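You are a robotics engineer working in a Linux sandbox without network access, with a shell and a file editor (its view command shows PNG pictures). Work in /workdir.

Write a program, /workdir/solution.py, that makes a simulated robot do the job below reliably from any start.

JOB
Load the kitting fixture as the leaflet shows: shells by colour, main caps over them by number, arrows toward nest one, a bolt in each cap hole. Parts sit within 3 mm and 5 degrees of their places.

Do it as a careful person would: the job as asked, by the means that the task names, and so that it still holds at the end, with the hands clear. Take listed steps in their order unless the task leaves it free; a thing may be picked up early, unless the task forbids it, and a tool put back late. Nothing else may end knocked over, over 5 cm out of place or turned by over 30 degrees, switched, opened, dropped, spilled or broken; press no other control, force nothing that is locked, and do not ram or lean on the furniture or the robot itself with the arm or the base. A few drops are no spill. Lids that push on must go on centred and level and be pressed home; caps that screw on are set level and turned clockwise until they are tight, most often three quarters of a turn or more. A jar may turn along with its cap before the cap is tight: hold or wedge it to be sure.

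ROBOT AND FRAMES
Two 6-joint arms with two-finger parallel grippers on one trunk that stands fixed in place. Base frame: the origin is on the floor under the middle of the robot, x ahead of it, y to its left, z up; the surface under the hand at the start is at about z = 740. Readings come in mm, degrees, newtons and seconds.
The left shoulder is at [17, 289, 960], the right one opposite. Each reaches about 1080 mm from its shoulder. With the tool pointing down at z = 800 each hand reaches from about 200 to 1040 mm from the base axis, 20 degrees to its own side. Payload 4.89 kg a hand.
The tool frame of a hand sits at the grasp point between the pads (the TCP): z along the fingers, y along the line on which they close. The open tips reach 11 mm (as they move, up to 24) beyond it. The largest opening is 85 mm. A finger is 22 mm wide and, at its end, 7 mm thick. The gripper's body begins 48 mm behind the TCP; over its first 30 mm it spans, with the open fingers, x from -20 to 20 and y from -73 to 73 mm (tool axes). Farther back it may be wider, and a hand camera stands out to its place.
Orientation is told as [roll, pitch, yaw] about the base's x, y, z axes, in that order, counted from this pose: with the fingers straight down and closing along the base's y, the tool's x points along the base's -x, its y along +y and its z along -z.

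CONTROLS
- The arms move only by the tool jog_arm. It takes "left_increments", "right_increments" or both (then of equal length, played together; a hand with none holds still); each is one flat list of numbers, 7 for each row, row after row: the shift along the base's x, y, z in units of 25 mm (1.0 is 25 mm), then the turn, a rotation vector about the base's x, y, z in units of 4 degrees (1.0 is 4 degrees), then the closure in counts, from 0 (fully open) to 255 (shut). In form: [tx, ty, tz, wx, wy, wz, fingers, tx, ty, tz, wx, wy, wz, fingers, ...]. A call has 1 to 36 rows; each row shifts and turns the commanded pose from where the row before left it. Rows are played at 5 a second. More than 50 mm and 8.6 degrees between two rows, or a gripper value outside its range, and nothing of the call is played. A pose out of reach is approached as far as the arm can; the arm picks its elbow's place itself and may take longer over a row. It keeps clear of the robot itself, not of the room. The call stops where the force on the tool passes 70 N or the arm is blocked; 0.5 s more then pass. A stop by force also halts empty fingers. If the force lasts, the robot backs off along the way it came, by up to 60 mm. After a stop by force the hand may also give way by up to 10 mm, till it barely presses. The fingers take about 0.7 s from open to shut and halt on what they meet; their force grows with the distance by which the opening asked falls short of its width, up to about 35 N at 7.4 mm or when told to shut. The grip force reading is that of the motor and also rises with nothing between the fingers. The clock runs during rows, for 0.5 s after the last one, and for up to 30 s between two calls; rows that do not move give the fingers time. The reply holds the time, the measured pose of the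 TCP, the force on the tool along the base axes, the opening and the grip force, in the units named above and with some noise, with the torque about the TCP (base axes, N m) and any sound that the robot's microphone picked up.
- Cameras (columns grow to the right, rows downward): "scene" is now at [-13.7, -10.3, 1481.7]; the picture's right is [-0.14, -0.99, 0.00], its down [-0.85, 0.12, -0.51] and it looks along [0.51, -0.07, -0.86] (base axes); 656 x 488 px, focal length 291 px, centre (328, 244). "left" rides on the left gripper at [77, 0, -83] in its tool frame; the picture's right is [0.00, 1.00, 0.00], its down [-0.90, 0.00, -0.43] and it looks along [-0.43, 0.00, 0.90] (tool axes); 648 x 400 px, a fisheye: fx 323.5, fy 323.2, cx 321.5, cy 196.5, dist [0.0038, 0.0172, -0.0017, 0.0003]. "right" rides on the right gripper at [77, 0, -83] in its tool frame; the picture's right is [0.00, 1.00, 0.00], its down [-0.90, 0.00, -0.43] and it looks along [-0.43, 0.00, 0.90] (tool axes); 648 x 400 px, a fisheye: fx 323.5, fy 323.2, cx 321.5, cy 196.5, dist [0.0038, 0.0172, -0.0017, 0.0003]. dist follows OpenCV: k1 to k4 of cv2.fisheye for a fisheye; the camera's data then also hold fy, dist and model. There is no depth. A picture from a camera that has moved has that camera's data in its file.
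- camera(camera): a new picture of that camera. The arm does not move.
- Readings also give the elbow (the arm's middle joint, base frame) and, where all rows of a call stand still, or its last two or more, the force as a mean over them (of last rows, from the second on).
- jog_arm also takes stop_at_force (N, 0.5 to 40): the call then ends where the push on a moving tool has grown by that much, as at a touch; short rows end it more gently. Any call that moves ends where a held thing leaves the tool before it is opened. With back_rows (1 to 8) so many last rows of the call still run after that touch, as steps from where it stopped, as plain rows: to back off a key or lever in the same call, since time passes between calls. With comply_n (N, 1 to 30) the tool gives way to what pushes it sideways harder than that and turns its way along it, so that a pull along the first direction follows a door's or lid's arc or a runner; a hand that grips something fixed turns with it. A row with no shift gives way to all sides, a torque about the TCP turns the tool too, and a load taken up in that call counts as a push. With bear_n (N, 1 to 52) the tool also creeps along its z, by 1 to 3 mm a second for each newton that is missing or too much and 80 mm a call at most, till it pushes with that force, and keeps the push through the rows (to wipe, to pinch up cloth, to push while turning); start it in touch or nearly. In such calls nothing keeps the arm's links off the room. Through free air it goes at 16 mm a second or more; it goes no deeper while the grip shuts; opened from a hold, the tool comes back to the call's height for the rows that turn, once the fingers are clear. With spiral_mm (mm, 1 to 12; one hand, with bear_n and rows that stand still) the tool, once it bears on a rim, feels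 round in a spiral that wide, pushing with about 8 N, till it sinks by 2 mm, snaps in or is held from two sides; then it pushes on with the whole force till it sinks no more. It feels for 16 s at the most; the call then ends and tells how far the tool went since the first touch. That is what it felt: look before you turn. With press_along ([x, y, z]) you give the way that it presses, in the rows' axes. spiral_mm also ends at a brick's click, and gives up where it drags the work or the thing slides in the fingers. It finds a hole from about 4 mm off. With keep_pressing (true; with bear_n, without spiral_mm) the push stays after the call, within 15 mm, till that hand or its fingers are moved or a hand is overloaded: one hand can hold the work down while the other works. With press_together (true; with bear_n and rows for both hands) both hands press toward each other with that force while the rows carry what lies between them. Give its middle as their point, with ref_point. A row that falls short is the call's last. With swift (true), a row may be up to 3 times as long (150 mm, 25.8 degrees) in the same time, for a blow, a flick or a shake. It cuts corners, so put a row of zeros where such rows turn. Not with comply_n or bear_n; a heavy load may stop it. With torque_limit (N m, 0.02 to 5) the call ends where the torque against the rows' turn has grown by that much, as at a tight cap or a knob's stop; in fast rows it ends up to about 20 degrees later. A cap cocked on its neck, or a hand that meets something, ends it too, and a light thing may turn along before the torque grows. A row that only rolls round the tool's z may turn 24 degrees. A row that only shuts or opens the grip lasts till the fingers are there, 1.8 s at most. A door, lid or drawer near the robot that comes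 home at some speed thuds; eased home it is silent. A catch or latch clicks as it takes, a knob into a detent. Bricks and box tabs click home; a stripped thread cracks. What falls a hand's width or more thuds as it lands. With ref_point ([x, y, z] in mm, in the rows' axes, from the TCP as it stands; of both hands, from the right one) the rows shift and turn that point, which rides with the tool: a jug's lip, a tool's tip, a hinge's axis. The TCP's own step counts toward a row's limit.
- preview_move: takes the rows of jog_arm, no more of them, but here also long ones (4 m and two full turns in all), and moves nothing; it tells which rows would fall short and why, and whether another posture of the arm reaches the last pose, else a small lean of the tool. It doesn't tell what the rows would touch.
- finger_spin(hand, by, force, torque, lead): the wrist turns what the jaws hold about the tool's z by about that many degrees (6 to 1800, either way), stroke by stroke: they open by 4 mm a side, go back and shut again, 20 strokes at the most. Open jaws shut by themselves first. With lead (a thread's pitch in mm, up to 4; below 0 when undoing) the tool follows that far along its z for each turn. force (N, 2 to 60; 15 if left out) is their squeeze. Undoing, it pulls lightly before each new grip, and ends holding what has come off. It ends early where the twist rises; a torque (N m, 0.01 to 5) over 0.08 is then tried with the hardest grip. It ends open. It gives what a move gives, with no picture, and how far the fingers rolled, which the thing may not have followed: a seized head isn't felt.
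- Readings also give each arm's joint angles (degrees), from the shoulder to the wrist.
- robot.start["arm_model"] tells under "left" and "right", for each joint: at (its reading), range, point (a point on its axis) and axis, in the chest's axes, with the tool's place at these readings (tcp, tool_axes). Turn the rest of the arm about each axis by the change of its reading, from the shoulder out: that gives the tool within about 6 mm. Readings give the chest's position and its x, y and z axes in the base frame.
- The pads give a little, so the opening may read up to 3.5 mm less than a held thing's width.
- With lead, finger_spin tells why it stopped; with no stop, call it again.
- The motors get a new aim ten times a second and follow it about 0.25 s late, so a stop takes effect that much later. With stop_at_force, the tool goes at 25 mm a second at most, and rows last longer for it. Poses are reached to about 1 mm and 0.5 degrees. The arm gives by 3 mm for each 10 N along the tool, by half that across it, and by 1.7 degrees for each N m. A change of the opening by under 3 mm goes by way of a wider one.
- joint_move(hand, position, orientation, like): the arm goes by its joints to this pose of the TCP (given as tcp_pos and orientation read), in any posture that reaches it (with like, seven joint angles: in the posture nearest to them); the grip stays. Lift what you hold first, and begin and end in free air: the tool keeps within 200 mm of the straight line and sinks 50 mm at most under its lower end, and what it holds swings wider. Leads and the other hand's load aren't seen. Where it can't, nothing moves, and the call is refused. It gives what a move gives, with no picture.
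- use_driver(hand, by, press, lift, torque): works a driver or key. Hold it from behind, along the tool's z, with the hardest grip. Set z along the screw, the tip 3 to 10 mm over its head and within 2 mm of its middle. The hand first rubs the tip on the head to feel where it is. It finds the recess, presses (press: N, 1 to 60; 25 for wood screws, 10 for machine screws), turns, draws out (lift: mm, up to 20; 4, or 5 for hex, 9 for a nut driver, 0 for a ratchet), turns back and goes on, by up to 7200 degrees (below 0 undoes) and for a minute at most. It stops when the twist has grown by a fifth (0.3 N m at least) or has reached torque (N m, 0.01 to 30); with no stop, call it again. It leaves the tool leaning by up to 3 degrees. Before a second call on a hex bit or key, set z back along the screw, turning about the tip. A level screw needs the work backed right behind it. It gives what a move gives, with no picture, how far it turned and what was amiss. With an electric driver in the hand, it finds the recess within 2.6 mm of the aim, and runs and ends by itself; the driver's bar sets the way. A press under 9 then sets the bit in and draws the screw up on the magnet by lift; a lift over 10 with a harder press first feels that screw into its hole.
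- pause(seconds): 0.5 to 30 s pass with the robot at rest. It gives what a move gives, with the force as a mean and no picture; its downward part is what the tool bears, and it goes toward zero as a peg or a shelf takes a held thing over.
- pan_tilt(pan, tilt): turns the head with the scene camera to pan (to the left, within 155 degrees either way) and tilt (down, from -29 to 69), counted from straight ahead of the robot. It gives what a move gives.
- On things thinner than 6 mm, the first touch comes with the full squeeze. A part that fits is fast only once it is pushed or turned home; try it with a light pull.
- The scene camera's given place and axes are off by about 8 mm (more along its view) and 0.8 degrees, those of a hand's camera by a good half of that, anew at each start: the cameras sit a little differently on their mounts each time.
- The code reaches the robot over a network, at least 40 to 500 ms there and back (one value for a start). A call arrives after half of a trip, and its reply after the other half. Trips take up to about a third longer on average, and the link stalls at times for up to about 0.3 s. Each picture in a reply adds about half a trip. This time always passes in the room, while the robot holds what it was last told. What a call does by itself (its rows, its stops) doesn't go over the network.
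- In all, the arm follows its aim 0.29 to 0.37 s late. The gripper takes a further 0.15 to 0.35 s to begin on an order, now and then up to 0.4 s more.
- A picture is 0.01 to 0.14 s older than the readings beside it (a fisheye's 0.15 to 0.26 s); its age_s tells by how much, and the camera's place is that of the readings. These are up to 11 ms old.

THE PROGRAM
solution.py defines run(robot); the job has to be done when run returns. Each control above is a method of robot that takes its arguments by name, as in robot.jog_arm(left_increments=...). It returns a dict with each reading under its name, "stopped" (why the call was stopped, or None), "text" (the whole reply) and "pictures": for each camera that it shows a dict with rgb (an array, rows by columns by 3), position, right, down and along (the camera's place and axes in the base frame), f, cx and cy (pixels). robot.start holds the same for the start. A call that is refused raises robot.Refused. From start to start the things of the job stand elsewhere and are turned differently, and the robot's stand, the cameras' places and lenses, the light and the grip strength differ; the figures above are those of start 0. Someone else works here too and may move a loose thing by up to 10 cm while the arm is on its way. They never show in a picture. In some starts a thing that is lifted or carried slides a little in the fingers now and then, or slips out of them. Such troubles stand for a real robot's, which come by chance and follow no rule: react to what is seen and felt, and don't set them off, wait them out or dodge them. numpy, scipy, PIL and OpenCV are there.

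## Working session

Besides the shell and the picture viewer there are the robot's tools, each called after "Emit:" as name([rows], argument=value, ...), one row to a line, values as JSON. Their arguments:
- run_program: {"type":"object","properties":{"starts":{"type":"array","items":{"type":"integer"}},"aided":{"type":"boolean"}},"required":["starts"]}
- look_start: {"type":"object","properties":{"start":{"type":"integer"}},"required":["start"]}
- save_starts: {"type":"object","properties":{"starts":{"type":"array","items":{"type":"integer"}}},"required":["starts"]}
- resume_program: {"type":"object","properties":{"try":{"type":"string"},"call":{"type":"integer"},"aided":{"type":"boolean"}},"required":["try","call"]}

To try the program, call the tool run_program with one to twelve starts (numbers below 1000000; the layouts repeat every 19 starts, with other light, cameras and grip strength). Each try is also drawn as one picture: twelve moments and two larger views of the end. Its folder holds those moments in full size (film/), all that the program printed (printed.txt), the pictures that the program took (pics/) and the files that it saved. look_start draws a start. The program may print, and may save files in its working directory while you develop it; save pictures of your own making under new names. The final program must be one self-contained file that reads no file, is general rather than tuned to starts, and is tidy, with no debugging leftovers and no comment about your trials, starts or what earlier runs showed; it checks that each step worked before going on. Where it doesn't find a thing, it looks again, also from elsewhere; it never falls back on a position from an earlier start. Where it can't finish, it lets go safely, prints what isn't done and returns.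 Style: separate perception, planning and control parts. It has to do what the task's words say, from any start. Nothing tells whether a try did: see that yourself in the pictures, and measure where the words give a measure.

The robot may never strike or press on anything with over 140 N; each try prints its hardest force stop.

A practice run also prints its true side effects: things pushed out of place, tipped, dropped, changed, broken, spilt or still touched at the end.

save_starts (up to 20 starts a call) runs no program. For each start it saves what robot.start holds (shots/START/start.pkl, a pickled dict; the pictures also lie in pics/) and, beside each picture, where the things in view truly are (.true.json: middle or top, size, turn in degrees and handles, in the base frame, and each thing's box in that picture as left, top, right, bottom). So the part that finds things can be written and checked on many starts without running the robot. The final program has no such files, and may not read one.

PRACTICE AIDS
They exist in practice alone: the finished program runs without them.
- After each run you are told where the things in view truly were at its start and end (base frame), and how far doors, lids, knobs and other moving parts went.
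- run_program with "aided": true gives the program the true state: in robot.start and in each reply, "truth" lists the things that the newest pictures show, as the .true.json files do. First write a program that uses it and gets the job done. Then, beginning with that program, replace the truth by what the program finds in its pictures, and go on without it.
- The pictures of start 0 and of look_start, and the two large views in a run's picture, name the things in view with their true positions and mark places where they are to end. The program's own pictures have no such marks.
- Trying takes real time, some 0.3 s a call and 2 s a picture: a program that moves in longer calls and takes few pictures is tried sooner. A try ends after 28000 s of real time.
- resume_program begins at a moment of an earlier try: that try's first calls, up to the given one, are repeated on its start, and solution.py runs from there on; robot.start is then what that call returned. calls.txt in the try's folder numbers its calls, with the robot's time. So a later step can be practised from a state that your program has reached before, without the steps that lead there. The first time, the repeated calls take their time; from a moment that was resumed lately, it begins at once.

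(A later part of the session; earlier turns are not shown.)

```bash
cd /workdir; cat src/p2_perception.py
```

```text
# ======================================================================================
# Perception: pictures, and fitting models to them
# ======================================================================================

# Seen from inside a face of each look, the change of (r, g, b) across its edge.
EDGE_STEP = {
    RED: (-1, 0.5, 0.5), GREEN: (1, -1, 0), BLUE: (0.7, 0.3, -1), YELLOW: (-0.5, -0.5, 0.6),
    WHITE: (-0.4, -0.4, -0.4), BEIGE: (-0.7, -0.2, -0.2), BLACK: (0.6, 0.6, 0.6),
}


def ramp(values, zero, one):
    return np.clip((values - zero) / (one - zero), 0, 1)


def colour_measures(tone):
    r, g, b = np.moveaxis(tone, -1, 0)
    return (r + g + b) / 3, (r - g) / (r + g + 0.1), ((r + g) / 2 - b) / ((r + g) / 2 + b + 0.1)


def likeness(tone, bench_redness):
    """For each look, how well each pixel of a balanced picture suits it (0 to 1)."""
    light, redness, yellowness = colour_measures(tone)
    suits = np.ones((ANY + 1,) + light.shape, np.float32)
    suits[RED] = ramp(redness, 0.12, 0.25) * ramp(yellowness, 0.45, 0.35)
    suits[GREEN] = ramp(redness / bench_redness, 1.6, 2.3) * ramp(yellowness, -0.05, 0.03) * ramp(light, 0.12, 0.2)
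    suits[BLUE] = ramp(yellowness, -0.1, -0.2) * ramp(light, 0.16, 0.24)
    suits[YELLOW] = ramp(yellowness, 0.18, 0.3) * ramp(redness, 0.22, 0.14) * ramp(redness, -0.12, -0.06)
    suits[TINTED] = suits[:TINTED].max(0)
    plain = 1 - suits[TINTED]
    greenish = ramp(redness / bench_redness, 0.3, 0.6)
    suits[BENCH] = plain * greenish * ramp(light, 0.26, 0.38)
    neutral = plain - suits[BENCH]
    suits[WHITE] = neutral * ramp(light, 0.45, 0.65)
    suits[BEIGE] = neutral * ramp(light + 2 * np.clip(yellowness, -0.05, 0.1), 0.38, 0.56)
    suits[BLACK] = plain * ramp(light, 0.34, 0.22)
    suits[DARK] = np.maximum(neutral * ramp(light, 0.66, 0.46), plain * ramp(light, 0.46, 0.36))
    lit_iron = neutral * ramp(yellowness, 0.035, 0.02) * ramp(light, 1.0, 0.75)
    suits[GREY] = np.maximum(suits[DARK], lit_iron) * ramp(light, 0.12, 0.22)
    suits[METAL] = np.maximum(neutral, 0.8 * plain * ramp(light, 0.65, 0.45)) * ramp(light, 0.1, 0.22)
    return suits.astype(np.float16)


class Camera:
    """What is learnt about a camera: how it sits on its mount, what has to be added to the places
    that its arm tells, and the colour that it gives white."""

    def __init__(self):
        self.mount, self.shift = np.zeros(6), np.zeros(3)
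        self.white = self.rays = None


class View:
    """One picture with its camera, and what the known things should look like in it."""

    def __init__(self, picture, camera, grippers):
        self.camera, self.grippers = camera, grippers
        self.rgb = np.asarray(picture["rgb"], np.uint8)
        self.height, self.width = self.rgb.shape[:2]
        left, _, right = np.linalg.svd(np.array([picture[k] for k in ("right", "down", "along")], float).T)
        self.stated = frame(picture["position"], left @ right)
        self.focal = np.float32([picture["f"], picture.get("fy", picture["f"])])
        self.centre = np.float32([picture["cx"], picture["cy"]])
        self.bend = [float(k) for k in picture["dist"]] if picture.get("model") == "fisheye" else None
        if camera.white is None:
            paleness = self.rgb.min(2)
            low, high = np.percentile(paleness, (96, 99))
            camera.white = self.rgb[(paleness >= low) & (paleness <= high)].mean(0)
        if camera.rays is None:
            camera.rays = self.rays(np.dstack(np.indices(self.rgb.shape[:2])[::-1])).astype(np.float32)
        self.balance()

    def balance(self):
        """Take out the camera's colour cast, and set the exposure by the bench."""
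        smooth = cv2.GaussianBlur(self.rgb / self.camera.white.astype(np.float32), (0, 0), 0.7)
        light, redness, yellowness = colour_measures(smooth[::3, ::3])
        bench = (redness < -0.035) & (redness > -0.2) & (np.abs(yellowness) < 0.08) & (light > 0.3)
        gain, bench_redness = 1.0, -0.08
        if bench.mean() > 0.04:
            gain, bench_redness = 0.68 / float(np.median(light[bench])), float(np.median(redness[bench]))
        self.gains = np.float32(gain / self.camera.white)
        self.suits = likeness(smooth * gain, bench_redness)
        self.depth = np.full((self.height, self.width), 1e4, np.float32)
        self.explained = np.full(self.depth.shape, 0.5, np.float16)

    @cached_property
    def creases(self):
        """For each of eight directions, how clearly an edge that runs that way passes near each pixel (0 to 255)."""
        smooth = cv2.GaussianBlur(self.rgb * self.gains, (0, 0), 0.7)
        slopes = np.array([cv2.Sobel(smooth, -1, *order, scale=3 / 8) for order in ((1, 0), (0, 1))])
        strongest = np.linalg.norm(slopes, axis=0).argmax(2)
        slopes = np.take_along_axis(slopes, strongest[None, ..., None], 3)[..., 0]
        strength, way = ramp(np.linalg.norm(slopes, axis=0), 0.03, 0.15), np.arctan2(slopes[0], -slopes[1])
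        layers = (strength * ramp(np.abs(np.cos(way - k * np.pi / 8)), 0.82, 0.96) for k in range(8))
        return np.array([cv2.GaussianBlur(np.uint8(255 * layer), (0, 0), 1) for layer in layers])

    @property
    def pose(self):
        return shifted(self.stated @ nudge(self.camera.mount), self.camera.shift)

    def bent(self, angle):
        square = angle * angle
        k1, k2, k3, k4 = self.bend
        return 1 + square * (k1 + square * (k2 + square * (k3 + square * k4)))

    def pixels(self, local):
        """Where points of the camera's frame lie in the picture."""
        x, y, z = np.moveaxis(local, -1, 0)
        if self.bend is None:
            scale = 1 / np.maximum(z, 1e-3)
        else:
            radius = np.sqrt(x * x + y * y) + 1e-6
            angle = np.minimum(np.arctan2(radius, z), 1.6)
            scale = angle * self.bent(angle) / radius
        return np.stack([x * scale, y * scale], -1) * self.focal + self.centre

    def project(self, points):
        return self.pixels(apply(inverse(self.pose), points))

    def rays(self, pixels):
        """The directions of pixels in the camera's frame."""
        flat = (pixels - self.centre) / self.focal
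        if self.bend is None:
            return unit(np.concatenate([flat, np.ones_like(flat[..., :1])], -1))
        angle = seen = np.linalg.norm(flat, axis=-1, keepdims=True)
        for _ in range(5):
            angle = seen / self.bent(angle)
        return np.concatenate([unit(flat) * np.sin(angle), np.cos(angle)], -1)

    def at_height(self, rays, z):
        """Where rays come down to a height; very far off if they do not."""
        pose = self.pose
        rays = rays @ pose[:3, :3].T
        return pose[:3, 3] + rays * ((z - pose[2, 3]) / np.minimum(rays[..., 2], -1e-3))[..., None]

    def cells(self, pixels):
        """Flat pixel indices, and which of them lie inside the picture."""
        u, v = pixels[..., 0] + 0.5, pixels[..., 1] + 0.5
        inside = (u > 2) & (u < self.width - 2) & (v > 2) & (v < self.height - 2)
        return np.where(inside, v.astype(np.int32) * self.width + u.astype(np.int32), 0), inside

    def sample(self, pixels):
        pixels = pixels.astype(np.float32)
        return self.gains * cv2.remap(self.rgb, pixels, None, cv2.INTER_LINEAR, None, cv2.BORDER_REPLICATE)

    def shows(self, points):
        """Which points lie in the picture and behind nothing that is known."""
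        local = apply(inverse(self.pose), points)
        cells, inside = self.cells(self.pixels(local))
        return inside & (np.linalg.norm(local, axis=-1) < self.depth.take(cells) + 8)

    def hides(self, shape, pose, points):
        """Which of its own points a shape hides."""
        depth = np.full_like(self.depth, 1e4)
        self.draw(shape, pose, ANY, depth, np.zeros(depth.shape, np.uint8))
        local = apply(inverse(self.pose) @ pose, points)
        farthest = cv2.dilate(depth, np.ones((3, 3), np.uint8)).take(self.cells(self.pixels(local))[0])
        return np.linalg.norm(local, axis=-1) > farthest + 3

    def patch(self, pose, xs, ys):
        """The picture as it lies on the x-y plane of a pose."""
        x, y = np.meshgrid(xs, ys, indexing="ij")
        return self.sample(self.project(apply(pose, np.stack([x, y, 0 * x], -1))))

    def draw(self, shape, pose, look, depths, looks):
        """Draw a shape's faces into pictures of depths and looks, where they are in front."""
        to_shape = inverse(pose) @ self.pose
        pixels, planes = self.project(apply(pose, shape.outlines)), shape.planes @ to_shape
        size = (self.width, self.height)
        lows = np.clip(np.minimum.reduceat(pixels, shape.starts[:-1]), 0, size).astype(int)
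        highs = np.clip(np.maximum.reduceat(pixels, shape.starts[:-1]) + 2, 0, size).astype(int)
        for i in np.flatnonzero((planes[:, 3] > 0) & (highs > lows).all(1)):
            box = np.s_[lows[i, 1]:highs[i, 1], lows[i, 0]:highs[i, 0]]
            outline = np.clip(pixels[shape.starts[i]:shape.starts[i + 1]] - lows[i], -2000, 2000)
            covered = cv2.fillPoly(np.zeros(looks[box].shape, np.uint8), [np.int32(outline * 8)], 1, shift=3)
            depth = planes[i, 3] / np.maximum(self.camera.rays[box] @ -planes[i, :3].astype(np.float32), 1e-6)
            nearer = (covered > 0) & (depth < depths[box])
            depths[box][nearer] = depth[nearer]
            looks[box][nearer] = shape.faces[i].look if look is None else look

    def expect(self, things, world):
        """Draw the known things, to tell which pixels they explain and what they hide."""
        self.depth[:] = 1e4
        on_bench = world.from_edge(self.at_height(self.camera.rays[::4, ::4], BENCH_Z)) > 6
        looks = cv2.resize(np.uint8(np.where(on_bench, BENCH, ANY)), (self.width, self.height), interpolation=0)
        for thing in [*things, *self.grippers]:
            self.draw(*thing, self.depth, looks)
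        self.explained[:] = 0.3
        for look in np.flatnonzero(np.bincount(looks.ravel())):
            near = cv2.dilate(np.uint8(looks == look), np.ones((7, 7), np.uint8)) > 0
            self.explained[near] = np.maximum(self.explained[near], self.suits[look][near])


def evidence(views, shape, poses, count=400):
    """For each pose: how many more pixels the shape explains than the known things do alone,
    how many suit it, how many it covers, and how many it would if nothing hid it."""
    chosen, weight = shape.probes(count)
    points, normals = shape.points[chosen].astype(np.float32), shape.normals[chosen].astype(np.float32)
    sums = np.zeros((4, len(poses)))
    for view in views:
        relative = (inverse(view.pose) @ poses).astype(np.float32)
        first = shape.looks[chosen] * view.depth.size
        for at in range(0, len(poses), 200):
            batch = relative[at:at + 200]
            local = apply(batch, points)
            eyes = -np.einsum("nji,nj->ni", batch[:, :3, :3], batch[:, :3, 3])
            facing = np.maximum(eyes @ normals.T - np.einsum("ij,ij->i", points, normals), 0)
            distance = np.sqrt(np.einsum("nij,nij->ni", local, local))
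            cells, inside = view.cells(view.pixels(local))
            whole = facing / (distance * distance * distance)
            area = whole * (inside & (distance < view.depth.take(cells) + 8))
            suited = (area * view.suits.take(first + cells)).sum(1)
            found = [suited - (area * view.explained.take(cells)).sum(1), suited, area.sum(1), whole.sum(1)]
            sums[:, at:at + 200] += np.array(found) * weight * view.focal.prod()
    return sums


def outline_share(views, shape, poses):
    """For each pose, roughly which share of the shape's edges the pictures show."""
    points, ways, normals, beyond, lengths = (np.float32(values[::3]) for values in (
        shape.edge_points, shape.edge_ways, shape.edge_normals, shape.edge_beyond, shape.edge_lengths))
    met, seen = np.zeros((2, len(poses)))
    for view in views:
        relative = (inverse(view.pose) @ poses).astype(np.float32)
        eyes = inverse(relative)[:, :3, 3]
        facing, behind = (eyes @ sides.T > (points * sides).sum(1) for sides in (normals, beyond))
        rows, columns = np.nonzero(facing & ~behind)
        axes = relative[rows, :3, :3]
        local = np.einsum("nij,nj->ni", axes, points[columns]) + relative[rows, :3, 3]
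        pixels = view.pixels(local)
        runs = view.pixels(local + np.einsum("nij,nj->ni", axes, ways[columns])) - pixels
        cells, inside = view.cells(pixels)
        inside &= np.linalg.norm(local, axis=1) < view.depth.take(cells) + 8
        weights = inside * np.linalg.norm(runs, axis=1) * lengths[columns]
        layers = np.rint(heading(runs) / 22.5).astype(np.int32) % 8
        met += np.bincount(rows, weights * view.creases.take(layers * view.depth.size + cells), len(poses))
        seen += np.bincount(rows, weights, len(poses))
    return met / (seen + 1) / 255


def varied(shape, poses, changes, pivot=None):
    """Poses shifted along, and turned about, the axes of a pivot; without one, about the shape's middle."""
    pivot = frame(apply(poses, shape.middle[None])[..., 0, :]) if pivot is None else pivot
    return pivot @ nudge(changes) @ inverse(pivot) @ poses


def strides(views, shape, poses, spread, pivot, scale):
    """For each pose, six changes that span the `spread`; those that show much in the pictures are scaled down."""
    moved = varied(shape, poses[:, None], np.diag(spread) / 100, pivot)
    marks = shape.points[shape.probes(12)[0]]
    slopes = np.concatenate([view.project(apply(moved, marks)) - view.project(apply(poses[:, None], marks))
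                             for view in views], 2).reshape(len(poses), 6, -1)
    ways, effects, _ = np.linalg.svd(slopes, full_matrices=False)
    sizes = np.minimum(scale * effects[:, :1] / (effects + 1e-9), np.sqrt(scale) * 1.5)
    return sizes[..., None] * ways.transpose(0, 2, 1) * spread


def climb(views, shape, poses, spread, pivot=None, keep=12, rounds=10, by_edges=0, plausibility=None):
    """From many guesses, the few distinct poses that explain most, best first.

    `by_edges` is the weight of their edges beside their areas; `plausibility` rates poses from 0 to 1.
    """
    rng = np.random.default_rng(0)

    def merit(candidates, count, edge_weight=0):
        gain, _, area, _ = evidence(views, shape, candidates, count)
        if edge_weight:
            gain += edge_weight * np.minimum(area, np.quantile(area, 0.25)) * (outline_share(views, shape, candidates) - 0.35)
        return gain if plausibility is None else np.minimum(gain, gain * plausibility(candidates))

    def best_of(candidates, merits, most):
        marks = apply(candidates, shape.middle + shape.radius * np.eye(3)[[0, 2]]).reshape(-1, 6)
        chosen, merits = [], merits.copy()
        while len(chosen) < most and np.isfinite(merits.max()):
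            chosen.append(merits.argmax())
            merits[np.abs(marks - marks[chosen[-1]]).max(1) < 0.25 * shape.radius] = -np.inf
        return candidates[chosen]

    poses = poses[np.argsort(-merit(poses, 160), kind="stable")[:1200]]
    poses = best_of(poses, merit(poses, 300, by_edges), keep)
    for scale in np.geomspace(1, 0.1, rounds):
        changes = rng.normal(size=(len(poses), 40, 6)) * rng.uniform(0.3, 1, (1, 40, 1))
        changes = changes @ strides(views, shape, poses, spread, pivot, scale)
        changes[:, 0] = 0
        brood = varied(shape, poses[:, None], changes, pivot)
        merits = merit(brood.reshape(-1, 4, 4), 300 if scale > 0.3 else 700, by_edges).reshape(len(poses), -1)
        parents = brood[np.arange(len(poses)), merits.argmax(1)]
        poses = best_of(parents, merits.max(1), max(3, int(0.75 * len(poses))))
    return poses


class Edges:
    """A shape's edges as one picture shows them, sought within `reach` pixels of a pose."""

    def __init__(self, view, shape, pose, reach, spin):
        pose = pose @ spin
        relative = inverse(view.pose) @ pose
        sight = inverse(relative)[:3, 3] - shape.edge_points
        facing, beyond = (np.einsum("ij,ij->i", sight, n) for n in (shape.edge_normals, shape.edge_beyond))
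        chosen = np.flatnonzero((facing > 0) & (beyond < 0))
        chosen = chosen[view.shows(apply(pose, shape.edge_points[chosen]))]
        if len(chosen):
            chosen = chosen[~view.hides(shape, pose, shape.edge_points[chosen])]
        self.view, self.points = view, shape.edge_points[chosen]
        self.pixels, self.outward = np.zeros((2, 0, 2))
        self.lengths, self.weights = np.zeros((2, 0))
        self.support = 0
        if len(chosen):
            pixels = view.pixels(apply(relative, self.points))
            ways = view.pixels(apply(relative, self.points + shape.edge_ways[chosen])) - pixels
            self.outward = unit(ways[:, ::-1] * (-1, 1))
            offsets, strength = self.steps(pixels, shape.edge_looks[chosen], reach)
            self.pixels = pixels + offsets[:, None] * self.outward
            self.lengths = np.minimum(np.linalg.norm(ways, axis=1) * shape.edge_lengths[chosen], 4) / 4
            self.weights = strength * self.lengths
            self.support = self.weights @ ramp(np.abs(offsets), reach, 0) / self.lengths.sum()
        self.points = apply(spin, self.points)

    def steps(self, pixels, looks, reach):
        """How far outward of each pixel the fitting change of colour lies, and how clear it is."""
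        offsets = np.arange(-reach - 3, reach + 3.01, 0.5)
        profiles = self.view.sample(pixels[:, None] + offsets[:, None] * self.outward[:, None])
        slopes = gaussian_filter1d(profiles, 1.6, axis=1, order=1) * 6
        response = np.linalg.norm(slopes, axis=2) / 2
        for look in set(looks) & set(EDGE_STEP):
            response[looks == look] = slopes[looks == look] @ np.float32(EDGE_STEP[look])
        before, here, after = response[:, 5:-7], response[:, 6:-6], response[:, 7:-5]
        peaks = np.sqrt(np.maximum(here, 0)) * (here >= before) * (here > after)
        best = np.arange(len(pixels)), (peaks / (1 + (offsets[6:-6] / reach) ** 2)).argmax(1)
        curve = np.minimum(before[best] - 2 * here[best] + after[best], -1e-6)
        between = np.clip(0.25 * (before[best] - after[best]) / curve, -0.25, 0.25)
        return offsets[6:-6][best[1]] + between, ramp(peaks[best] ** 2, 0.03, 0.15)

    def errors(self, pose):
        return np.einsum("ij,ij->i", self.view.project(apply(pose, self.points)) - self.pixels, self.outward)


def edges_of(view, shape, pose, reach):
    return max((Edges(view, shape, pose, reach, spin) for spin in shape.spins), key=lambda edges: edges.support)


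def fit_edges(errors_of, values, spread, weights, tolerance):
    """Gauss-Newton steps toward the values that make edge errors small and stray little from zero
    for their `spread`. Edges that stay much farther off than `tolerance` count little."""
    for _ in range(4):
        errors = errors_of(values)
        slopes = np.array([errors_of(values + 0.01 * step) - errors for step in np.eye(len(values))]) / 0.01
        trust = weights / (1 + (errors / tolerance) ** 2) ** 2
        stiffness = np.diag(np.maximum(spread, 0.01) ** -2.0)
        values = values - np.linalg.solve((slopes * trust) @ slopes.T + stiffness,
                                          (slopes * trust) @ errors + stiffness @ values)
    return values


def refine(views, shape, pose, spread, pivot=None, expected=None):
    """Fit a pose to the edges in the pictures; `spread` tells how far it may stray from the expected one."""
    expected = pose if expected is None else expected
    pivot = frame(apply(expected, shape.middle)) if pivot is None else pivot
    step = inverse(pivot) @ pose @ inverse(expected) @ pivot
    change = np.r_[step[:3, 3], turn_of(step[:3, :3]), 0]
    for reach in (4, 3, 2):
        edges = [edges_of(view, shape, varied(shape, expected, change[:6], pivot), reach) for view in views]

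        def errors_of(values):
            guess, blur_growth = varied(shape, expected, values[:6], pivot), values[6]
            return np.concatenate([e.errors(guess) for e in edges]) + blur_growth

        weights = np.concatenate([e.weights for e in edges])
        change = fit_edges(errors_of, change, np.r_[spread, 0.3], weights, 0.7 * reach)
    return varied(shape, expected, change[:6], pivot)
```

```bash
cd /workdir; cat src/p3_recognition.py src/p5_control.py
```

```text
# ======================================================================================
# Perception: finding the things
# ======================================================================================


class Sighting:
    """A pose found for a shape. It covers `area` pixels; the other measures are shares: of the shape
    that is `shown`, of its pixels that suit its looks, of those that nothing else explains, and of
    its edges that the pictures bear out."""

    def __init__(self, views, shape, pose):
        gain, suited, self.area, whole = evidence(views, shape, pose[None], 1500)[:, 0]
        self.shown = self.area / (whole + 1)
        self.pose, self.suits, self.adds = pose, suited / (self.area + 1), gain / (self.area + 1)
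        edges = [edges_of(view, shape, pose, 3) for view in views]
        met = sum(e.weights @ ramp(np.abs(e.errors(pose)), 2, 1) for e in edges)
        self.traced = met / (1 + sum(e.lengths.sum() for e in edges))

    @property
    def merit(self):
        return self.area * (self.adds + 0.5 * (self.traced - 0.4))

    @property
    def is_likely(self):
        return self.area > 100 and self.suits > 0.6

    @property
    def stands_out(self):
        return self.is_likely and self.adds > 0

    @property
    def is_good(self):
        return self.is_likely and self.adds > -0.15 and self.traced + 0.25 * self.adds > 0.44


def prepare(views, world, without=None):
    for view in views:
        view.expect(world.things(without), world)


def find_standing(views, shape, xs, ys, yaws):
    """The best place on a grid for a thing that stands upright on the bench."""
    x, y, yaw = (grid.ravel() for grid in np.meshgrid(xs, ys, yaws))
    guesses = frame(np.c_[x, y, np.full(len(x), BENCH_Z)], turn(np.outer(yaw, Z)))
    return Sighting(views, shape, climb(views, shape, guesses, np.array([14, 14, 0, 0, 0, 6]), rounds=16)[0])


def find_station(view, world):
    """Put the fixture, the bolt rack and the leaflet of the head's picture in the world; False if one is not seen."""
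    fixture = fixture_shape([TINTED] * 5)
    found = find_standing([view], fixture, range(300, 850, 20), range(-350, 351, 16), range(-30, 31, 10))
    world.fixed = {"fixture": (fixture, found.pose, None)}
    x, y = found.pose[:2, 3]
    searches = [("rack", rack_shape(), None, (-250, 200), 600, range(-90, 90, 15)),
                ("leaflet", leaflet_shape(), ANY, (90, 300), 250, range(-30, 31, 10))]
    for name, shape, look, (near, far), aside, yaws in searches:
        if found.stands_out:
            prepare([view], world)
            found = find_standing([view], shape, x + np.arange(near, far, 20), y + np.arange(-aside, aside, 20), yaws)
            world.fixed[name] = (shape, refine([view], shape, found.pose, np.array([15, 15, 0, 0, 0, 5])), look)
    return found.stands_out


def refine_fixed(views, world, name):
    """Improve the pose of the rack or the leaflet from the hands' pictures."""
    shape, pose, look = world.fixed.pop(name)
    prepare(views, world)
    spread = np.array([10, 10, 0, 0, 0, 2])
    pose = refine(views, shape, climb(views, shape, pose[None], spread, rounds=14)[0], spread)
    world.fixed[name] = (shape, pose, look)


def find_bench(views, world):
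    """The corners of the bench's outline, from where its colour shows."""
    places = Terrain.places()[::4, ::4]
    points = np.concatenate([places, np.full(places.shape[:2] + (1,), BENCH_Z)], -1)
    green = np.zeros(places.shape[:2], np.uint8)
    for view in views:
        cells, inside = view.cells(view.project(points))
        green |= inside & (view.suits[BENCH].take(cells) > 0.6)
    green = cv2.morphologyEx(green, cv2.MORPH_OPEN, np.ones((5, 5), np.uint8))
    _, regions, measures, _ = cv2.connectedComponentsWithStats(cv2.dilate(green, np.ones((5, 5), np.uint8)))
    seen = places[(green > 0) & (regions == 1 + measures[1:, cv2.CC_STAT_AREA].argmax())]
    local = (seen - world.fixture[:2, 3]) @ world.fixture[:2, :2]
    (near, right), (far, left) = np.percentile(local, (0.3, 99.7), axis=0)
    return rectangle(near - 4, far + 4, right - 4, left + 4) @ world.fixture[:2, :2].T + world.fixture[:2, 3]


def calibrate(views, world):
    """Fit the fixture's pose and the cameras' mounts together to the colour patches.

    Returns the pose, and the share of the patches' edges that it fits within a pixel.
    """
    shape, pose, _ = world.fixed["fixture"]
    patches, cameras = patches_shape([TINTED] * 5), list(dict.fromkeys(view.camera for view in views))
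    edges = []
    for view in views:
        view.expect([], world)
        view.explained[:] = 0.5
        seen = climb([view], shape, pose[None], np.array([12, 12, 4, 0, 0, 1.5]), rounds=14)[0]
        view.expect([(shape, seen, None)], world)
        edges.append(edges_of(view, patches, refine([view], patches, seen, np.array([5, 5, 5, 1, 1, 1])), 2))

    def adopt(values):
        for camera, own in zip(cameras, values[3:].reshape(-1, 9)):
            camera.mount, camera.shift = own[:6], own[6:]
        return pose @ frame((*values[:2], 0), turn(values[2] * Z))

    def errors_of(values):
        fixture = adopt(values)
        return np.concatenate([e.errors(fixture) for e in edges])

    spread = np.r_[30, 30, 5, np.tile(np.repeat([5, 0.6, 0.6], 3), len(cameras))]
    values = np.zeros(len(spread))
    for tolerance in (40, 8, 2.5, 1):
        values = fit_edges(errors_of, values, spread, np.concatenate([e.weights for e in edges]), tolerance)
        if tolerance < 8:
            for view in views:
                view.expect([(shape, adopt(values), None)], world)
            edges = [edges_of(view, patches, adopt(values), 2) for view in views]
    return adopt(values), np.mean(np.abs(errors_of(values)) < 1)


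def fields(views, pose, half_sizes, step):
    """Each good view of a flat field in the x-y plane of a pose, with the pixels that it covers."""
    xs, ys = (np.arange(-half, half + 0.01, step) for half in half_sizes)
    corners = apply(pose, np.c_[rectangle(xs[0], xs[-1], ys[0], ys[-1]), np.zeros(4)])
    for view in views:
        if unit(view.pose[:3, 3] - pose[:3, 3]) @ pose[:3, 2] > 0.45 and view.shows(corners).all():
            yield view, view.patch(pose, xs, ys), cv2.contourArea(view.project(corners).astype(np.float32))


def balance_on_labels(views, fixture):
    """Set each camera's white by the fixture's number labels."""
    for camera in {view.camera for view in views}:
        own = [view for view in views if view.camera is camera]
        whites = [np.percentile(patch, 70, axis=(0, 1)) for place in LABEL_PLACES
                  for _, patch, _ in fields(own, fixture @ frame(place), (9, 11), 1)]
        cast = np.median(whites, axis=0)
        camera.white = camera.white * cast / cast.mean()
        for view in own:
            view.balance()


def read_colours(views, fixture):
    """The colour of each nest's patch; None for one that is not clear."""
    colours = []
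    for place in PATCH_PLACES:
        point = apply(fixture, place)
        votes = [view.suits[:TINTED].reshape(TINTED, -1)[:, view.cells(view.project(point))[0]]
                 for view in views if view.shows(point)]
        share = np.mean(votes, axis=0) if votes else np.zeros(TINTED)
        colours.append(int(share.argmax()) if share.max() > 0.5 else None)
    return colours


def glyph(patch):
    """A label's digit at a standard place and size, as a vector of length one."""
    light = patch.mean(2)
    paper, dark = np.percentile(light, (75, 4))
    ink = np.clip((paper - light) / (paper - dark + 0.02) - 0.25, 0, 0.75)
    moments = cv2.moments(ink)
    mass = moments["m00"] + 1e-6
    scale = np.sqrt(moments["mu02"] / mass) / 6 + 1e-3
    warp = np.array([[scale, 0, moments["m10"] / mass - 12 * scale], [0, scale, moments["m01"] / mass - 14 * scale]])
    digit = cv2.warpAffine(ink, warp, (25, 29), flags=cv2.INTER_LINEAR | cv2.WARP_INVERSE_MAP)
    digit = cv2.GaussianBlur(digit, (0, 0), 1.0).ravel()
    return unit(digit - digit.mean())


def read_digits(views, fixture):
    """The nests' numbers as the fixture's labels show them, to compare the caps' numbers with."""
    found = [list(fields(views, fixture @ frame(place), (9.5, 10), 0.4)) for place in LABEL_PLACES]
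    return np.array([unit(sum(glyph(patch) * area for _, patch, area in seen)) for seen in found])


def read_cap(views, world, pose):
    """A cap's pose with the arrow the right way round, and how well each number fits its labels.

    Both ways round fit the body alike. Labels that no view shows give no score.
    """
    xs, ys = np.meshgrid(np.arange(-9, 9.1, 0.5), np.arange(-10, 10.1, 0.5), indexing="ij")
    outline = CAP_ARROW.astype(np.float32)
    arrow = np.array([cv2.pointPolygonTest(outline, point, False) > 0 for point in zip(xs.ravel(), ys.ravel())])
    pointing = unit(arrow * 1.0 - arrow[::-1])
    seen = fields(views, pose @ frame(CROWN_TOP * Z), (9, 10), 0.5)
    if sum(area * ramp(colour_measures(patch)[2], 0.1, 0.3).ravel() @ pointing for _, patch, area in seen) < 0:
        pose = pose @ frame(axes=turn(180 * Z))
    scores, total = np.zeros(5), 0
    for label in CAP_LABELS:
        for _, patch, area in fields(views, pose @ label, (5.4, 5.6), 0.25):
            if area > 120:
                scores, total = scores + area * (world.digits @ glyph(patch)), total + area
    return pose, scores / max(total, 1)


def resting(shape, axes, level=BENCH_Z):
    """Poses with given axes whose lowest point lies at a level, above the origin."""
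    lowest = (axes[..., 2, :] @ shape.corners.T).min(-1)
    return frame(np.multiply.outer(level - lowest, Z), axes)


def settled(part, pose):
    """A pose that is nearly one of lying flat on the bench, made exactly so. A bolt, which is the
    same all round, gets the spin that puts its y level."""
    if part.kind is BOLT:
        axis = pose[:3, 2]
        level = unit(np.cross(Z, axis)) if angle_to(axis, Z) > 8 else swing(Z, axis) @ Y
        return frame(pose[:3, 3], np.array([np.cross(level, axis), level, axis]).T)
    for rest in part.kind.rests:
        up = pose[:3, :3] @ rest[2]
        flat = resting(part.shape, swing(up, Z) @ pose[:3, :3])
        shift = apply(pose, part.shape.middle) - apply(flat, part.shape.middle)
        if angle_to(up, Z) < 5 and abs(shift[2]) < 3:
            return shifted(flat, shift * (1, 1, 0))
    return pose


def guesses_from(views, part, rng, count, anyhow):
    """Poses that put some point of a part on a pixel of its look that nothing known explains.

    It stands upright on the bench, or with `anyhow` lies in any way on anything.
    """
    shape, guesses = part.shape, []
    look = {SHELL: part.label, CAP: GREY, BOLT: BLACK}[part.kind]
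    for view in views:
        odd = np.float32(view.suits[look] - view.explained)
        if anyhow and part.kind is SHELL:
            odd = np.maximum(odd, 0.6 * (view.suits[METAL] - view.explained))
        rows, columns = np.nonzero(cv2.erode(odd, np.ones((2, 2), np.uint8)) > 0.25)
        if len(rows):
            chosen = rng.choice(len(rows), count, p=odd[rows, columns] ** 3 / np.sum(odd[rows, columns] ** 3))
            rests = part.kind.rests[rng.integers(len(part.kind.rests), size=count) * anyhow]
            tipped = anyhow & (rng.random(count) < 0.6)
            axes = turn(np.outer(rng.uniform(0, 360, count), Z)) @ rests
            axes = turn(rng.normal(size=(count, 3)) * 25 * tipped[:, None]) @ axes
            level = BENCH_Z + anyhow * rng.choice([0, 0, PLATE_TOP, NEST_FLOOR, RACK_TOP, 60], count)
            poses = resting(shape, axes, level)
            own = shape.points if anyhow else shape.points[shape.looks == look]
            points = np.einsum("nij,nj->ni", axes, own[rng.integers(len(own), size=count)]) + poses[:, :3, 3]
            hits = view.at_height(view.camera.rays[rows[chosen], columns[chosen]], points[:, 2])
            guesses.append(shifted(poses, hits - points))
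    return np.concatenate(guesses) if guesses else np.zeros((0, 4, 4))


def find_upright(views, world, part):
    """The likeliest place of a part that stands upright on the bench, or None."""
    prepare(views, world, part)
    guesses = guesses_from(views, part, np.random.default_rng(0), 1500, False)
    guesses = guesses[(world.from_edge(guesses[:, :3, 3]) > 0) & (world.ground.at(guesses[:, :3, 3]) < BENCH_Z + 1)]
    if not len(guesses):
        return None
    spread = np.array([5, 5, 0, 0, 0, 12])
    found = [Sighting(views, part.shape, pose) for pose in climb(views, part.shape, guesses, spread)]
    best = max(found, key=lambda sighting: sighting.stands_out * sighting.merit)
    best = Sighting(views, part.shape, refine(views, part.shape, best.pose, spread))
    return best if best.is_good else None


def find_fallen(views, world, part, near, within, hints=()):
    """The likeliest pose of a part that lies anyhow within a distance of a point, or None.

    The hints are poses that are worth a closer look.
    """
    prepare(views, world, part)
    shape, terrain = part.shape, world.terrain(part)
    points = shape.points[shape.probes(120)[0]]

    def plausibility(poses):
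        placed = apply(poses, points)
        sunk = ramp(terrain.at(placed, -2) - placed[..., 2], 2, 8).mean(1)
        afloat = np.maximum((placed[..., 2] - terrain.at(placed, 4)).min(1) - 3, 0)
        return np.exp(-6 * sunk) / (1 + (afloat / 6) ** 2)

    guesses = guesses_from(views, part, np.random.default_rng(len(views)), 12000, True)
    middles = apply(guesses, shape.middle[None])[:, 0]
    guesses = guesses[(np.linalg.norm((middles - near)[:, :2], axis=1) < within) & (world.from_edge(middles) > 0)]
    guesses = guesses[np.argsort(-plausibility(guesses), kind="stable")[:12000]]
    poses = np.zeros((0, 4, 4))
    if len(guesses):
        poses = climb(views, shape, guesses, np.array([6, 6, 5, 12, 12, 12]), None, 40, 14, 1.5, plausibility)
        poses = climb(views, shape, np.array([*poses, *hints]), np.array([3, 3, 3, 12, 12, 12]), None, 4, 10, 1.5, plausibility)
    found = [Sighting(views, shape, refine(views, shape, pose, np.array([2, 2, 2, 4, 4, 4]))) for pose in poses]
    for seat in world.vacant(world.seats(part) + world.rack_holes() * (part.kind is BOLT), part):
        if views and np.linalg.norm((seat[:3, 3] - near)[:2]) < within:
            found.append(Sighting(views, shape, refine(views, shape, seat, np.array([1, 1, 0.3, 1, 1, 1]))))
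    found = [sighting for sighting in found if sighting.is_good]
    return max(found, key=lambda sighting: sighting.merit, default=None)


def track(views, world, part, pose, spread):
    """Find a part again near a pose."""
    prepare(views, world, part)
    spread = np.asarray(spread, float)
    near = climb(views, part.shape, pose[None], spread, rounds=7)[0]
    return Sighting(views, part.shape, refine(views, part.shape, near, spread, expected=pose))


def pads_of(tool):
    """A pose between the pads, with its z along the line of sight of the hand's camera."""
    return tool @ frame(16 * Z, turn(-38 * Y))


def fit_in_hand(view, part, tool, pose):
    """Fit a held part's pose as far as the pads leave it free to move."""
    return refine([view], part.shape, pose, part.kind.play, pads_of(tool))


def find_in_hand(view, world, part, tool, held):
    """How a part sits between the fingers, as a sighting in the base frame.

    One picture tells little of its distance, so that is kept unless the part has clearly slid.
    """
    prepare([view], world, part)
    shape, play, pads = part.shape, part.kind.play * (part.kind.play > 1), pads_of(tool)
    steady = Sighting([view], shape, refine([view], shape, tool @ held, part.kind.play * (1, 1, 0, 1, 1, 1), pads))
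    slides = np.random.default_rng(0).normal(size=(12000, 6)) * 1.7 * play
    slides[::2, :3] += 9 * -Z @ pads[:3, :3] * (1, 0, 1)
    starts = climb([view], shape, varied(shape, tool @ held, slides, pads), play / 2, pads, 20, 12, by_edges=1.5)

    def merit(sighting):
        return sighting.adds * sighting.area / (steady.area + 1) + 0.5 * sighting.traced

    slid = max((Sighting([view], shape, fit_in_hand(view, part, tool, start)) for start in starts), key=merit)
    return slid if merit(slid) > merit(steady) + 0.04 else steady
# ======================================================================================
# Control: moving the arms and taking pictures
# ======================================================================================


class Setback(Exception):
    """A step did not work; it can be tried again."""


class Blocked(Setback):
    """A part does not go into its place."""


class GiveUp(Exception):
    """The job cannot be finished."""


def in_steps(start, poses, step, degrees=8.0):
    """The fewest poses that follow a path closely and lie no farther apart than one row may."""
    dense = [start]
    for pose in poses:
        first = dense[-1]
        change = np.r_[pose[:3, 3] - first[:3, 3], turn_of(pose[:3, :3] @ first[:3, :3].T)]
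        count = int(max(np.linalg.norm(change[:3]) / step, np.linalg.norm(change[3:]) / degrees)) + 1
        dense += [frame(first[:3, 3] + change[:3] * k / count, turn(change[3:] * k / count) @ first[:3, :3])
                  for k in range(1, count + 1)]
    kept = [0]
    for i in range(2, len(dense)):
        distance, angle = apart(dense[kept[-1]], dense[i])
        passed = np.array([pose[:3, 3] for pose in dense[kept[-1]:i + 1]]) - dense[kept[-1]][:3, 3]
        if distance > step or angle > degrees or np.linalg.norm(np.cross(passed, unit(passed[-1])), axis=1).max() > 2:
            kept.append(i - 1)
    return [dense[i] for i in kept[1:]] + [dense[-1]]


def rows_for(start, poses, closure):
    rows = []
    for before, pose in zip([start, *poses], poses):
        rows.append([*(pose[:3, 3] - before[:3, 3]) / 25, *turn_of(pose[:3, :3] @ before[:3, :3].T) / 4, closure])
    return rows


class Rig:
    """The robot, with its latest readings."""

    def __init__(self, robot):
        self.robot, self.readings = robot, robot.start
        self.cameras = {name: Camera() for name in ("left", "right", "scene")}
        self.hands = {side: Hand(self, Arm(side, robot.start)) for side in ("left", "right")}

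    def picture(self, name):
        picture = self.robot.camera(camera=name)["pictures"][name]
        grippers = [(gripper_shape(3 * round(hand.gap / 3)), hand.tool, None) for hand in self.hands.values()]
        return View(picture, self.cameras[name], grippers)

    def turn_head(self, pan, tilt):
        self.readings = self.robot.pan_tilt(pan=float(pan), tilt=float(tilt))


class Hand:
    """One arm with its gripper. Every move is counted from the measured pose, so errors do not add up."""

    def __init__(self, rig, arm):
        self.rig, self.arm, self.side = rig, arm, arm.side
        self.opening, self.held_width = FULLY_OPEN, None

    @property
    def tool(self):
        angles = self.rig.readings[f"{self.side}_orientation"]
        axes = Rotation.from_euler("xyz", angles, degrees=True).as_matrix() @ FINGERS_DOWN
        return frame(self.rig.readings[f"{self.side}_tcp_pos"] + self.rig.cameras[self.side].shift, axes)

    @property
    def gap(self):
        return self.rig.readings[f"{self.side}_finger_gap"]

    @property
    def closure(self):
        return (FULLY_OPEN - self.opening) * 3

    def increments(self, rows):
        return {f"{self.side}_increments": [float(value) for row in rows for value in row]}

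    def play(self, rows, **options):
        """Play rows; True if they ended at the touch that was asked for."""
        for at in range(0, len(rows), 36):
            reply = self.rig.readings = self.rig.robot.jog_arm(**self.increments(rows[at:at + 36]), **options)
            stopped = reply["stopped"] or ""
            if self.held_width and ("left the tool" in stopped or self.gap < max(self.held_width - 7, 1.2)):
                self.held_width = None
                raise Setback("it slipped out of the fingers")
            if stopped and options:
                return True
            if stopped or any("out of reach" in key for key in reply):
                raise Setback(f"the {self.side} arm stopped: {stopped or 'out of reach'}")
        return False

    def rest(self, count):
        return [[0] * 6 + [self.closure]] * count

    def follow(self, poses, step=45, **options):
        """Move along poses, waiting at sharp corners so that they are not cut."""
        rows = []
        for row in rows_for(self.tool, in_steps(self.tool, poses, step), self.closure):
            last, this = np.array((rows or [row])[-1][:3]), np.array(row[:3])
            if min(np.linalg.norm(last), np.linalg.norm(this)) > 0.1 and angle_to(unit(last), unit(this)) > 65:
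                rows += self.rest(1)
            rows.append(row)
        return self.play(rows + self.rest(2), **options)

    def can_follow(self, poses):
        """Ask the robot whether it could go along poses."""
        for step in (60, 100, 160, 400):
            chosen = np.flatnonzero(np.diff(np.cumsum([max(distance, 2.5 * angle) for distance, angle in map(
                apart, [self.tool, *poses], poses)]) // step, append=np.inf))
            if len(chosen) <= 36:
                break
        try:
            reply = self.rig.robot.preview_move(**self.increments(rows_for(self.tool, [poses[i] for i in chosen], self.closure)))
        except self.rig.robot.Refused:
            return False
        return "fall short" not in reply["text"]

    def settle_at(self, pose, tolerance=0.5):
        """Go to a pose nearby and correct until the hand is there."""
        for _ in range(4):
            error = self.tool[:3, 3] - pose[:3, 3]
            if np.linalg.norm(error * (1, 1, 0.3)) < tolerance and apart(self.tool, pose)[1] < tolerance:
                break
            self.follow([pose], 25)

    def feel_to(self, pose, force):
        """Go slowly to a pose, or until something is touched; how far short the hand ends."""
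        self.follow([pose], 5, stop_at_force=force)
        return np.linalg.norm(self.tool[:3, 3] - pose[:3, 3])

    def feel_for_hole(self, direction):
        self.play(self.rest(2), bear_n=6, spiral_mm=4, press_along=[float(value) for value in direction])

    def set_fingers(self, opening):
        self.opening, self.held_width = opening, None
        self.play(self.rest(5))

    def close_on(self, width):
        """Shut the fingers; True if they hold something of about this width."""
        self.set_fingers(0)
        self.held_width = width if max(width - 6, 1.2) < self.gap < width + 6 else None
        return self.held_width is not None
```

```bash
cd /workdir; sed -n 1,290p src/p6_job.py
```

```text
# ======================================================================================
# The job
# ======================================================================================

# Views as (azimuth, slant, distance); those for calibration with a place along the row of patches.
CALIBRATION_VIEWS = [(150, (0, 25, 220)), (150, (-80, 30, 190)), (50, (-130, 15, 210)), (50, (-60, 5, 130)),
                     (-40, (0, 20, 400)), (-130, (20, 45, 190)), (-130, (75, 25, 170))]
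WIDE_VIEWS = [(0, 15, 340), (-80, 30, 320), (80, 30, 320)]
CLOSE_VIEWS = [(0, 25, 200), (-100, 30, 200), (100, 30, 200), (180, 20, 200)]
# Where to try next, beside the measured place, when a part does not go in.
PROBES = [(0, 0, 0), (0, 0, 0), (1.5, 0, 0), (-1.5, 0, 0), (0, 1.5, 0), (0, -1.5, 0)]


def middle_of(part, pose=None):
    return apply(part.pose if pose is None else pose, part.shape.middle)


class Job:
    # How often a part is worked on in a round at the most; it is sought a few times more, so that its place is known.
    ROUNDS, HANDLINGS, SEARCHES = 4, 14, 17

    def __init__(self, robot):
        self.rig, self.world = Rig(robot), World()
        self.planner = Planner(self.world, [hand.arm for hand in self.rig.hands.values()])
        self.hand = self.rig.hands["left"]
        self.misses, self.asides = [], cycle((0, -35, 0, 35))
        self.in_hand = self.held = self.misreading = None

    # ---- getting about

    def path_to(self, hand, pose, opening=FULLY_OPEN):
        return self.planner.path(hand.arm, hand.tool, pose, (int(hand.opening), int(opening)))

    def park(self, hand):
        if apart(hand.tool, hand.arm.parked)[0] > 10:
            path = self.path_to(hand, hand.arm.parked)
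            hand.follow(path or [shifted(hand.tool, 100 * Z), hand.arm.parked])

    def use(self, arm):
        """Work with this arm from now on; the other one gets out of its way."""
        if arm is not self.hand.arm:
            self.park(self.hand)
            self.hand = self.rig.hands[arm.side]

    def travel(self, pose, opening=FULLY_OPEN):
        """Take the empty hand to a pose; False if the arm cannot."""
        path = self.path_to(self.hand, pose, opening)
        if path is None or not self.hand.can_follow(path):
            return False
        self.hand.opening = opening
        self.hand.follow(path)
        return True

    def look(self):
        """A picture from the working hand. It tells how a held part sits in the fingers now; parts that
        are plainly not where they were count as lost."""
        view = self.rig.picture(self.hand.side)
        if self.in_hand:
            self.measure_hold(self.in_hand, view)
        prepare([view], self.world)
        for part in [] if self.lost_parts() else self.world.parts:
            if part.pose is not None and np.linalg.norm(middle_of(part) - view.pose[:3, 3]) < 380:
                seen = Sighting([view], part.shape, part.pose)
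                if seen.area > 500 and seen.shown > 0.6 and seen.suits < 0.35:
                    part.lose()
        return view

    def measure_hold(self, part, view):
        """Update how the part sits in the fingers. A bolt that cannot be made out well is not fit to be put in."""
        tool, before = self.hand.tool, self.held
        seen = find_in_hand(view, self.world, part, tool, before @ self.misreading)
        if seen.is_likely:
            self.held = inverse(tool) @ seen.pose @ inverse(self.misreading)
        view.grippers.append((part.shape, tool @ self.held, ANY))
        if part.kind is BOLT and seen.traced < (0.62 if apart(before, self.held)[0] > 6 else 0.4):
            raise Setback("it has slid in the fingers")

    def look_at(self, target, wishes, enough=None, arms=None, marks=None):
        """Pictures of a point from the wished sides, as far as the hands can get there."""
        views = []
        for arm in arms or sorted(self.planner.arms, key=lambda arm: arm is not self.hand.arm):
            for wish in wishes:
                pose = self.planner.viewpoint(arm, np.asarray(target, float), wish, marks)
                if pose is not None and len(views) < (enough or len(wishes)):
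                    self.use(arm)
                    if self.travel(pose):
                        views.append(self.look())
            if len(views) >= min(2, enough or len(wishes)):
                break
        return views

    # ---- learning the station

    def clear_the_view(self):
        for hand in self.rig.hands.values():
            high = max(hand.tool[2, 3], 1060)
            over_park = frame((*hand.arm.parked[:2, 3], high), FINGERS_DOWN)
            hand.follow([shifted(hand.tool, (high - hand.tool[2, 3]) * Z), over_park, hand.arm.parked])

    def locate_station(self):
        pan, tilt = self.rig.readings["head pan, tilt"]
        for aside, up in ((0, 0), (0, 10), (20, 0), (-20, 0)):
            if aside or up:
                self.rig.turn_head(pan + aside, tilt - up)
            view = self.rig.picture("scene")
            if find_station(view, self.world):
                self.world.set_bench(find_bench([view], self.world))
                return view
        raise GiveUp("the fixture, the bolt rack and the leaflet were not all found")

    def calibrate_cameras(self):
        """Look at the fixture's patches from many sides with each hand."""
        world, views = self.world, []
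        for aside in (0, 40):
            for arm, (along, wish) in product(self.planner.arms[::-1], CALIBRATION_VIEWS):
                target = apply(world.fixture, (-80, arm.sign * (along + aside), PLATE_TOP))
                views += self.look_at(target, [wish], arms=[arm])
            pose, share = calibrate(views, world)
            balance_on_labels(views, pose)
            world.fixed["fixture"] = (world.fixed["fixture"][0], pose, None)
            prepare(views, world)
            world.colours = read_colours(views, pose)
            if share > 0.75 and None not in world.colours:
                world.fixed["fixture"] = (fixture_shape(world.colours), pose, None)
                world.digits = read_digits(views, pose)
                return
        raise GiveUp("the fixture's patches could not be made out")

    def survey(self, azimuth=0):
        """Pictures from high up that together show the work area."""
        views, distance = [], 400
        places = [(60, 470), (-140, 420), (-150, 130), (40, 0), (-150, -130), (-60, -380)]
        for x, y in places if self.hand.side == "left" else places[::-1]:
            arms = sorted(self.planner.arms, key=lambda arm: -arm.sign * (y + 1))
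            views += self.look_at(apply(self.world.fixture, (x, y, 0)), [(azimuth, 20, distance)], arms=arms)
        return views

    def find_parts(self, scene):
        world, views = self.world, self.survey()
        for name in ("rack", "leaflet"):
            refine_fixed(views, world, name)
        world.set_bench(find_bench([scene, *views], world))
        cap, bolt = cap_shape(), bolt_shape()
        world.parts = [Part(SHELL, shell_shape(colour), colour) for colour in world.colours]
        world.parts += [Part(CAP, cap) for _ in NEST_Y] + [Part(BOLT, bolt) for _ in RACK_HOLES]
        for part, hole in zip(world.of_kind(BOLT), world.rack_holes()):
            part.pose = settled(part, hole)
        for azimuth in (70, -70, None):
            for part in world.parts:
                if part.pose is None:
                    seen = find_upright(views, world, part)
                    part.pose = settled(part, seen.pose) if seen else None
            if azimuth is None or all(part.pose is not None for part in world.parts):
                break
            views = self.survey(azimuth)
        for part in world.parts:
            if part.pose is None:
                part.lose(world.fixture[:3, 3])
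                self.find(part)

    def number_caps(self):
        """Read each cap from close by, again from other sides until the numbers are clear."""
        caps = self.world.of_kind(CAP)
        scores, views, unclear = np.zeros((5, 5)), [[] for _ in caps], range(5)
        for first in range(3):
            for i in unclear:
                if caps[i].pose is None:
                    self.find(caps[i])
                wishes = [(azimuth, 15, 170) for azimuth in np.roll((0, -90, 90), first)]
                views[i] = views[i][-1:] + self.look_at(middle_of(caps[i]), wishes, enough=1)
                if self.confirm(caps[i], views[i], (4, 4, 0.5, 0.5, 0.5, 5)):
                    caps[i].pose, scores[i] = read_cap(views[i], self.world, caps[i].pose)
            numbers = linear_sum_assignment(-scores)[1]
            unclear = [i for i in range(5) if scores[i].argmax() != numbers[i] or scores[i].max() < 0.6]
            if not unclear:
                break
        if len(unclear) > 1:
            raise GiveUp("the caps' numbers could not be read")
        for cap, number in zip(caps, numbers):
            cap.label = int(number) + 1

    # ---- keeping track of the parts

    def lost_parts(self):
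        return [part for part in self.world.parts
                if part.pose is None and part is not self.in_hand and part.attempts < self.SEARCHES]

    def confirm(self, part, views, spread, trusting=False):
        """Update a part's pose from pictures; if it is not about where it was, it is lost.

        When `trusting`, it keeps its pose unless the pictures speak against that.
        A seated part is measured from its seat, so that small errors cannot pile up.
        """
        if part.pose is not None and views:
            free = (1, 1, 0, 0, 0, 1) if part.lies_flat else np.ones(6)
            seat = self.world.seat_taken_by(part)
            seen = track(views, self.world, part, part.pose if seat is None else seat, np.multiply(spread, free))
            if seen.is_good:
                part.pose = settled(part, seen.pose)
                return True
            if trusting and (seen.is_likely or seen.shown < 0.3):
                return True
            part.lose()
        return False

    def find(self, part):
        """Search for a lost part: first round where it was, then all over the bench."""
        centre, aside = np.array([*part.last_seen[:2], BENCH_Z + 25]), next(self.asides)
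        wide, close = (np.add(wishes, (aside, 0, 0)) for wishes in (WIDE_VIEWS, CLOSE_VIEWS))
        searches = [(lambda: self.look_at(centre, wide), 260), (lambda: self.look_at(centre, close), 150),
                    (lambda: self.survey(aside), 2000), (lambda: self.survey(70) + self.survey(-70), 2000)]
        for pictures, within in searches:
            views = pictures()
            self.drop_missing(views)
            seen = find_fallen(views, self.world, part, centre, within)
            if seen:
                near, marks = middle_of(part, seen.pose), apply(seen.pose, part.shape.points[part.shape.probes(30)[0]])
                views.sort(key=lambda view: -Sighting([view], part.shape, seen.pose).area)
                views = views[:2] + self.look_at(near, close, enough=3, marks=marks)
                seen = find_fallen(views, self.world, part, near, 60, [seen.pose])
            if seen:
                part.pose = settled(part, seen.pose)
                self.check_number(part, views)
                self.check_neighbours(part, views)
                return
        part.attempts += 8
        raise Setback("it was not found")

    def drop_missing(self, views):
        """A part that has fallen may have knocked another away; that one counts as lost too."""
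        for part in self.world.parts:
            if part.pose is not None and not self.world.is_seated(part):
                prepare(views, self.world, part)
                seen = Sighting(views, part.shape, part.pose)
                if seen.area > 1000 and seen.shown > 0.5 and seen.suits < 0.6 and seen.traced < 0.35:
                    part.lose()

    def check_neighbours(self, part, views):
        """Measure anew the parts round one that has fallen."""
        for other in self.world.parts:
            if other is not part and other.pose is not None and np.linalg.norm(middle_of(other) - middle_of(part)) < 130:
                prepare(views, self.world, other)
                seen = Sighting(views, other.shape, other.pose)
                if seen.area > 1000 and seen.shown > 0.4:
                    self.confirm(other, views, (1, 1, 0.3, 1.5, 1.5, 1.5))

    def check_number(self, part, views):
        """Turn a cap's pose by its arrow, and trade numbers with another cap if its labels clearly say so."""
        if part.kind is CAP:
            part.pose, scores = read_cap(views, self.world, part.pose)
            number = int(scores.argmax()) + 1
            if part.label and scores.max() > max(0.75, scores[part.label - 1] + 0.15):
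                other = next(cap for cap in self.world.of_kind(CAP) if cap.label == number)
                other.label, part.label = part.label, number

    # ---- picking up

    def choose_transfer(self, part):
        """The cheapest way to take a part to its seat, or a step nearer, that the arm can follow."""
        tools = {side: hand.tool for side, hand in self.rig.hands.items()}
        for options in self.planner.transfers(part, tools, self.hand.arm):
            refused = []
            for plan, release in islice((option for option in options if not self.has_failed(option[0].pick)), 400):
                place = release.tool(inverse(plan.grasp))
                if len(refused) < 8 and not any(arm is plan.arm and max(*apart(pick, plan.pick), *apart(end, place)) < 12
                                                for arm, pick, end in refused):
                    self.use(plan.arm)
                    there = self.path_to(self.hand, self.over(part, plan, 45), plan.opening)
                    onward = self.planner.path(plan.arm, plan.pick, shifted(place, 70 * Z), (int(plan.width),))
                    if there and onward and self.hand.can_follow([*there, plan.pick]) \
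                            and self.hand.can_follow([*there, *onward, place]):
                        return plan
                    refused.append((plan.arm, plan.pick, place))
        return None

    def has_failed(self, pick):
        return any(distance < 12 and angle < 20 for distance, angle in (apart(pick, old) for old in self.misses))

    @staticmethod
    def over(part, plan, room):
        """The pose on the way down to a pick at which the finger tips are `room` over the part."""
        closing = plan.pick[:3, 1]
        depth = apply(part.pose, part.shape.corners)[:, 2].max() - apply(plan.pick, hand_points(plan.opening))[:, 2].min()
        return shifted(plan.pick, unit(Z - closing[2] * closing) * (min(depth, 70) + room))

    def miss(self, part, pick, reason):
        self.misses.append(pick)
        part.lose()
        raise Setback(reason)
```

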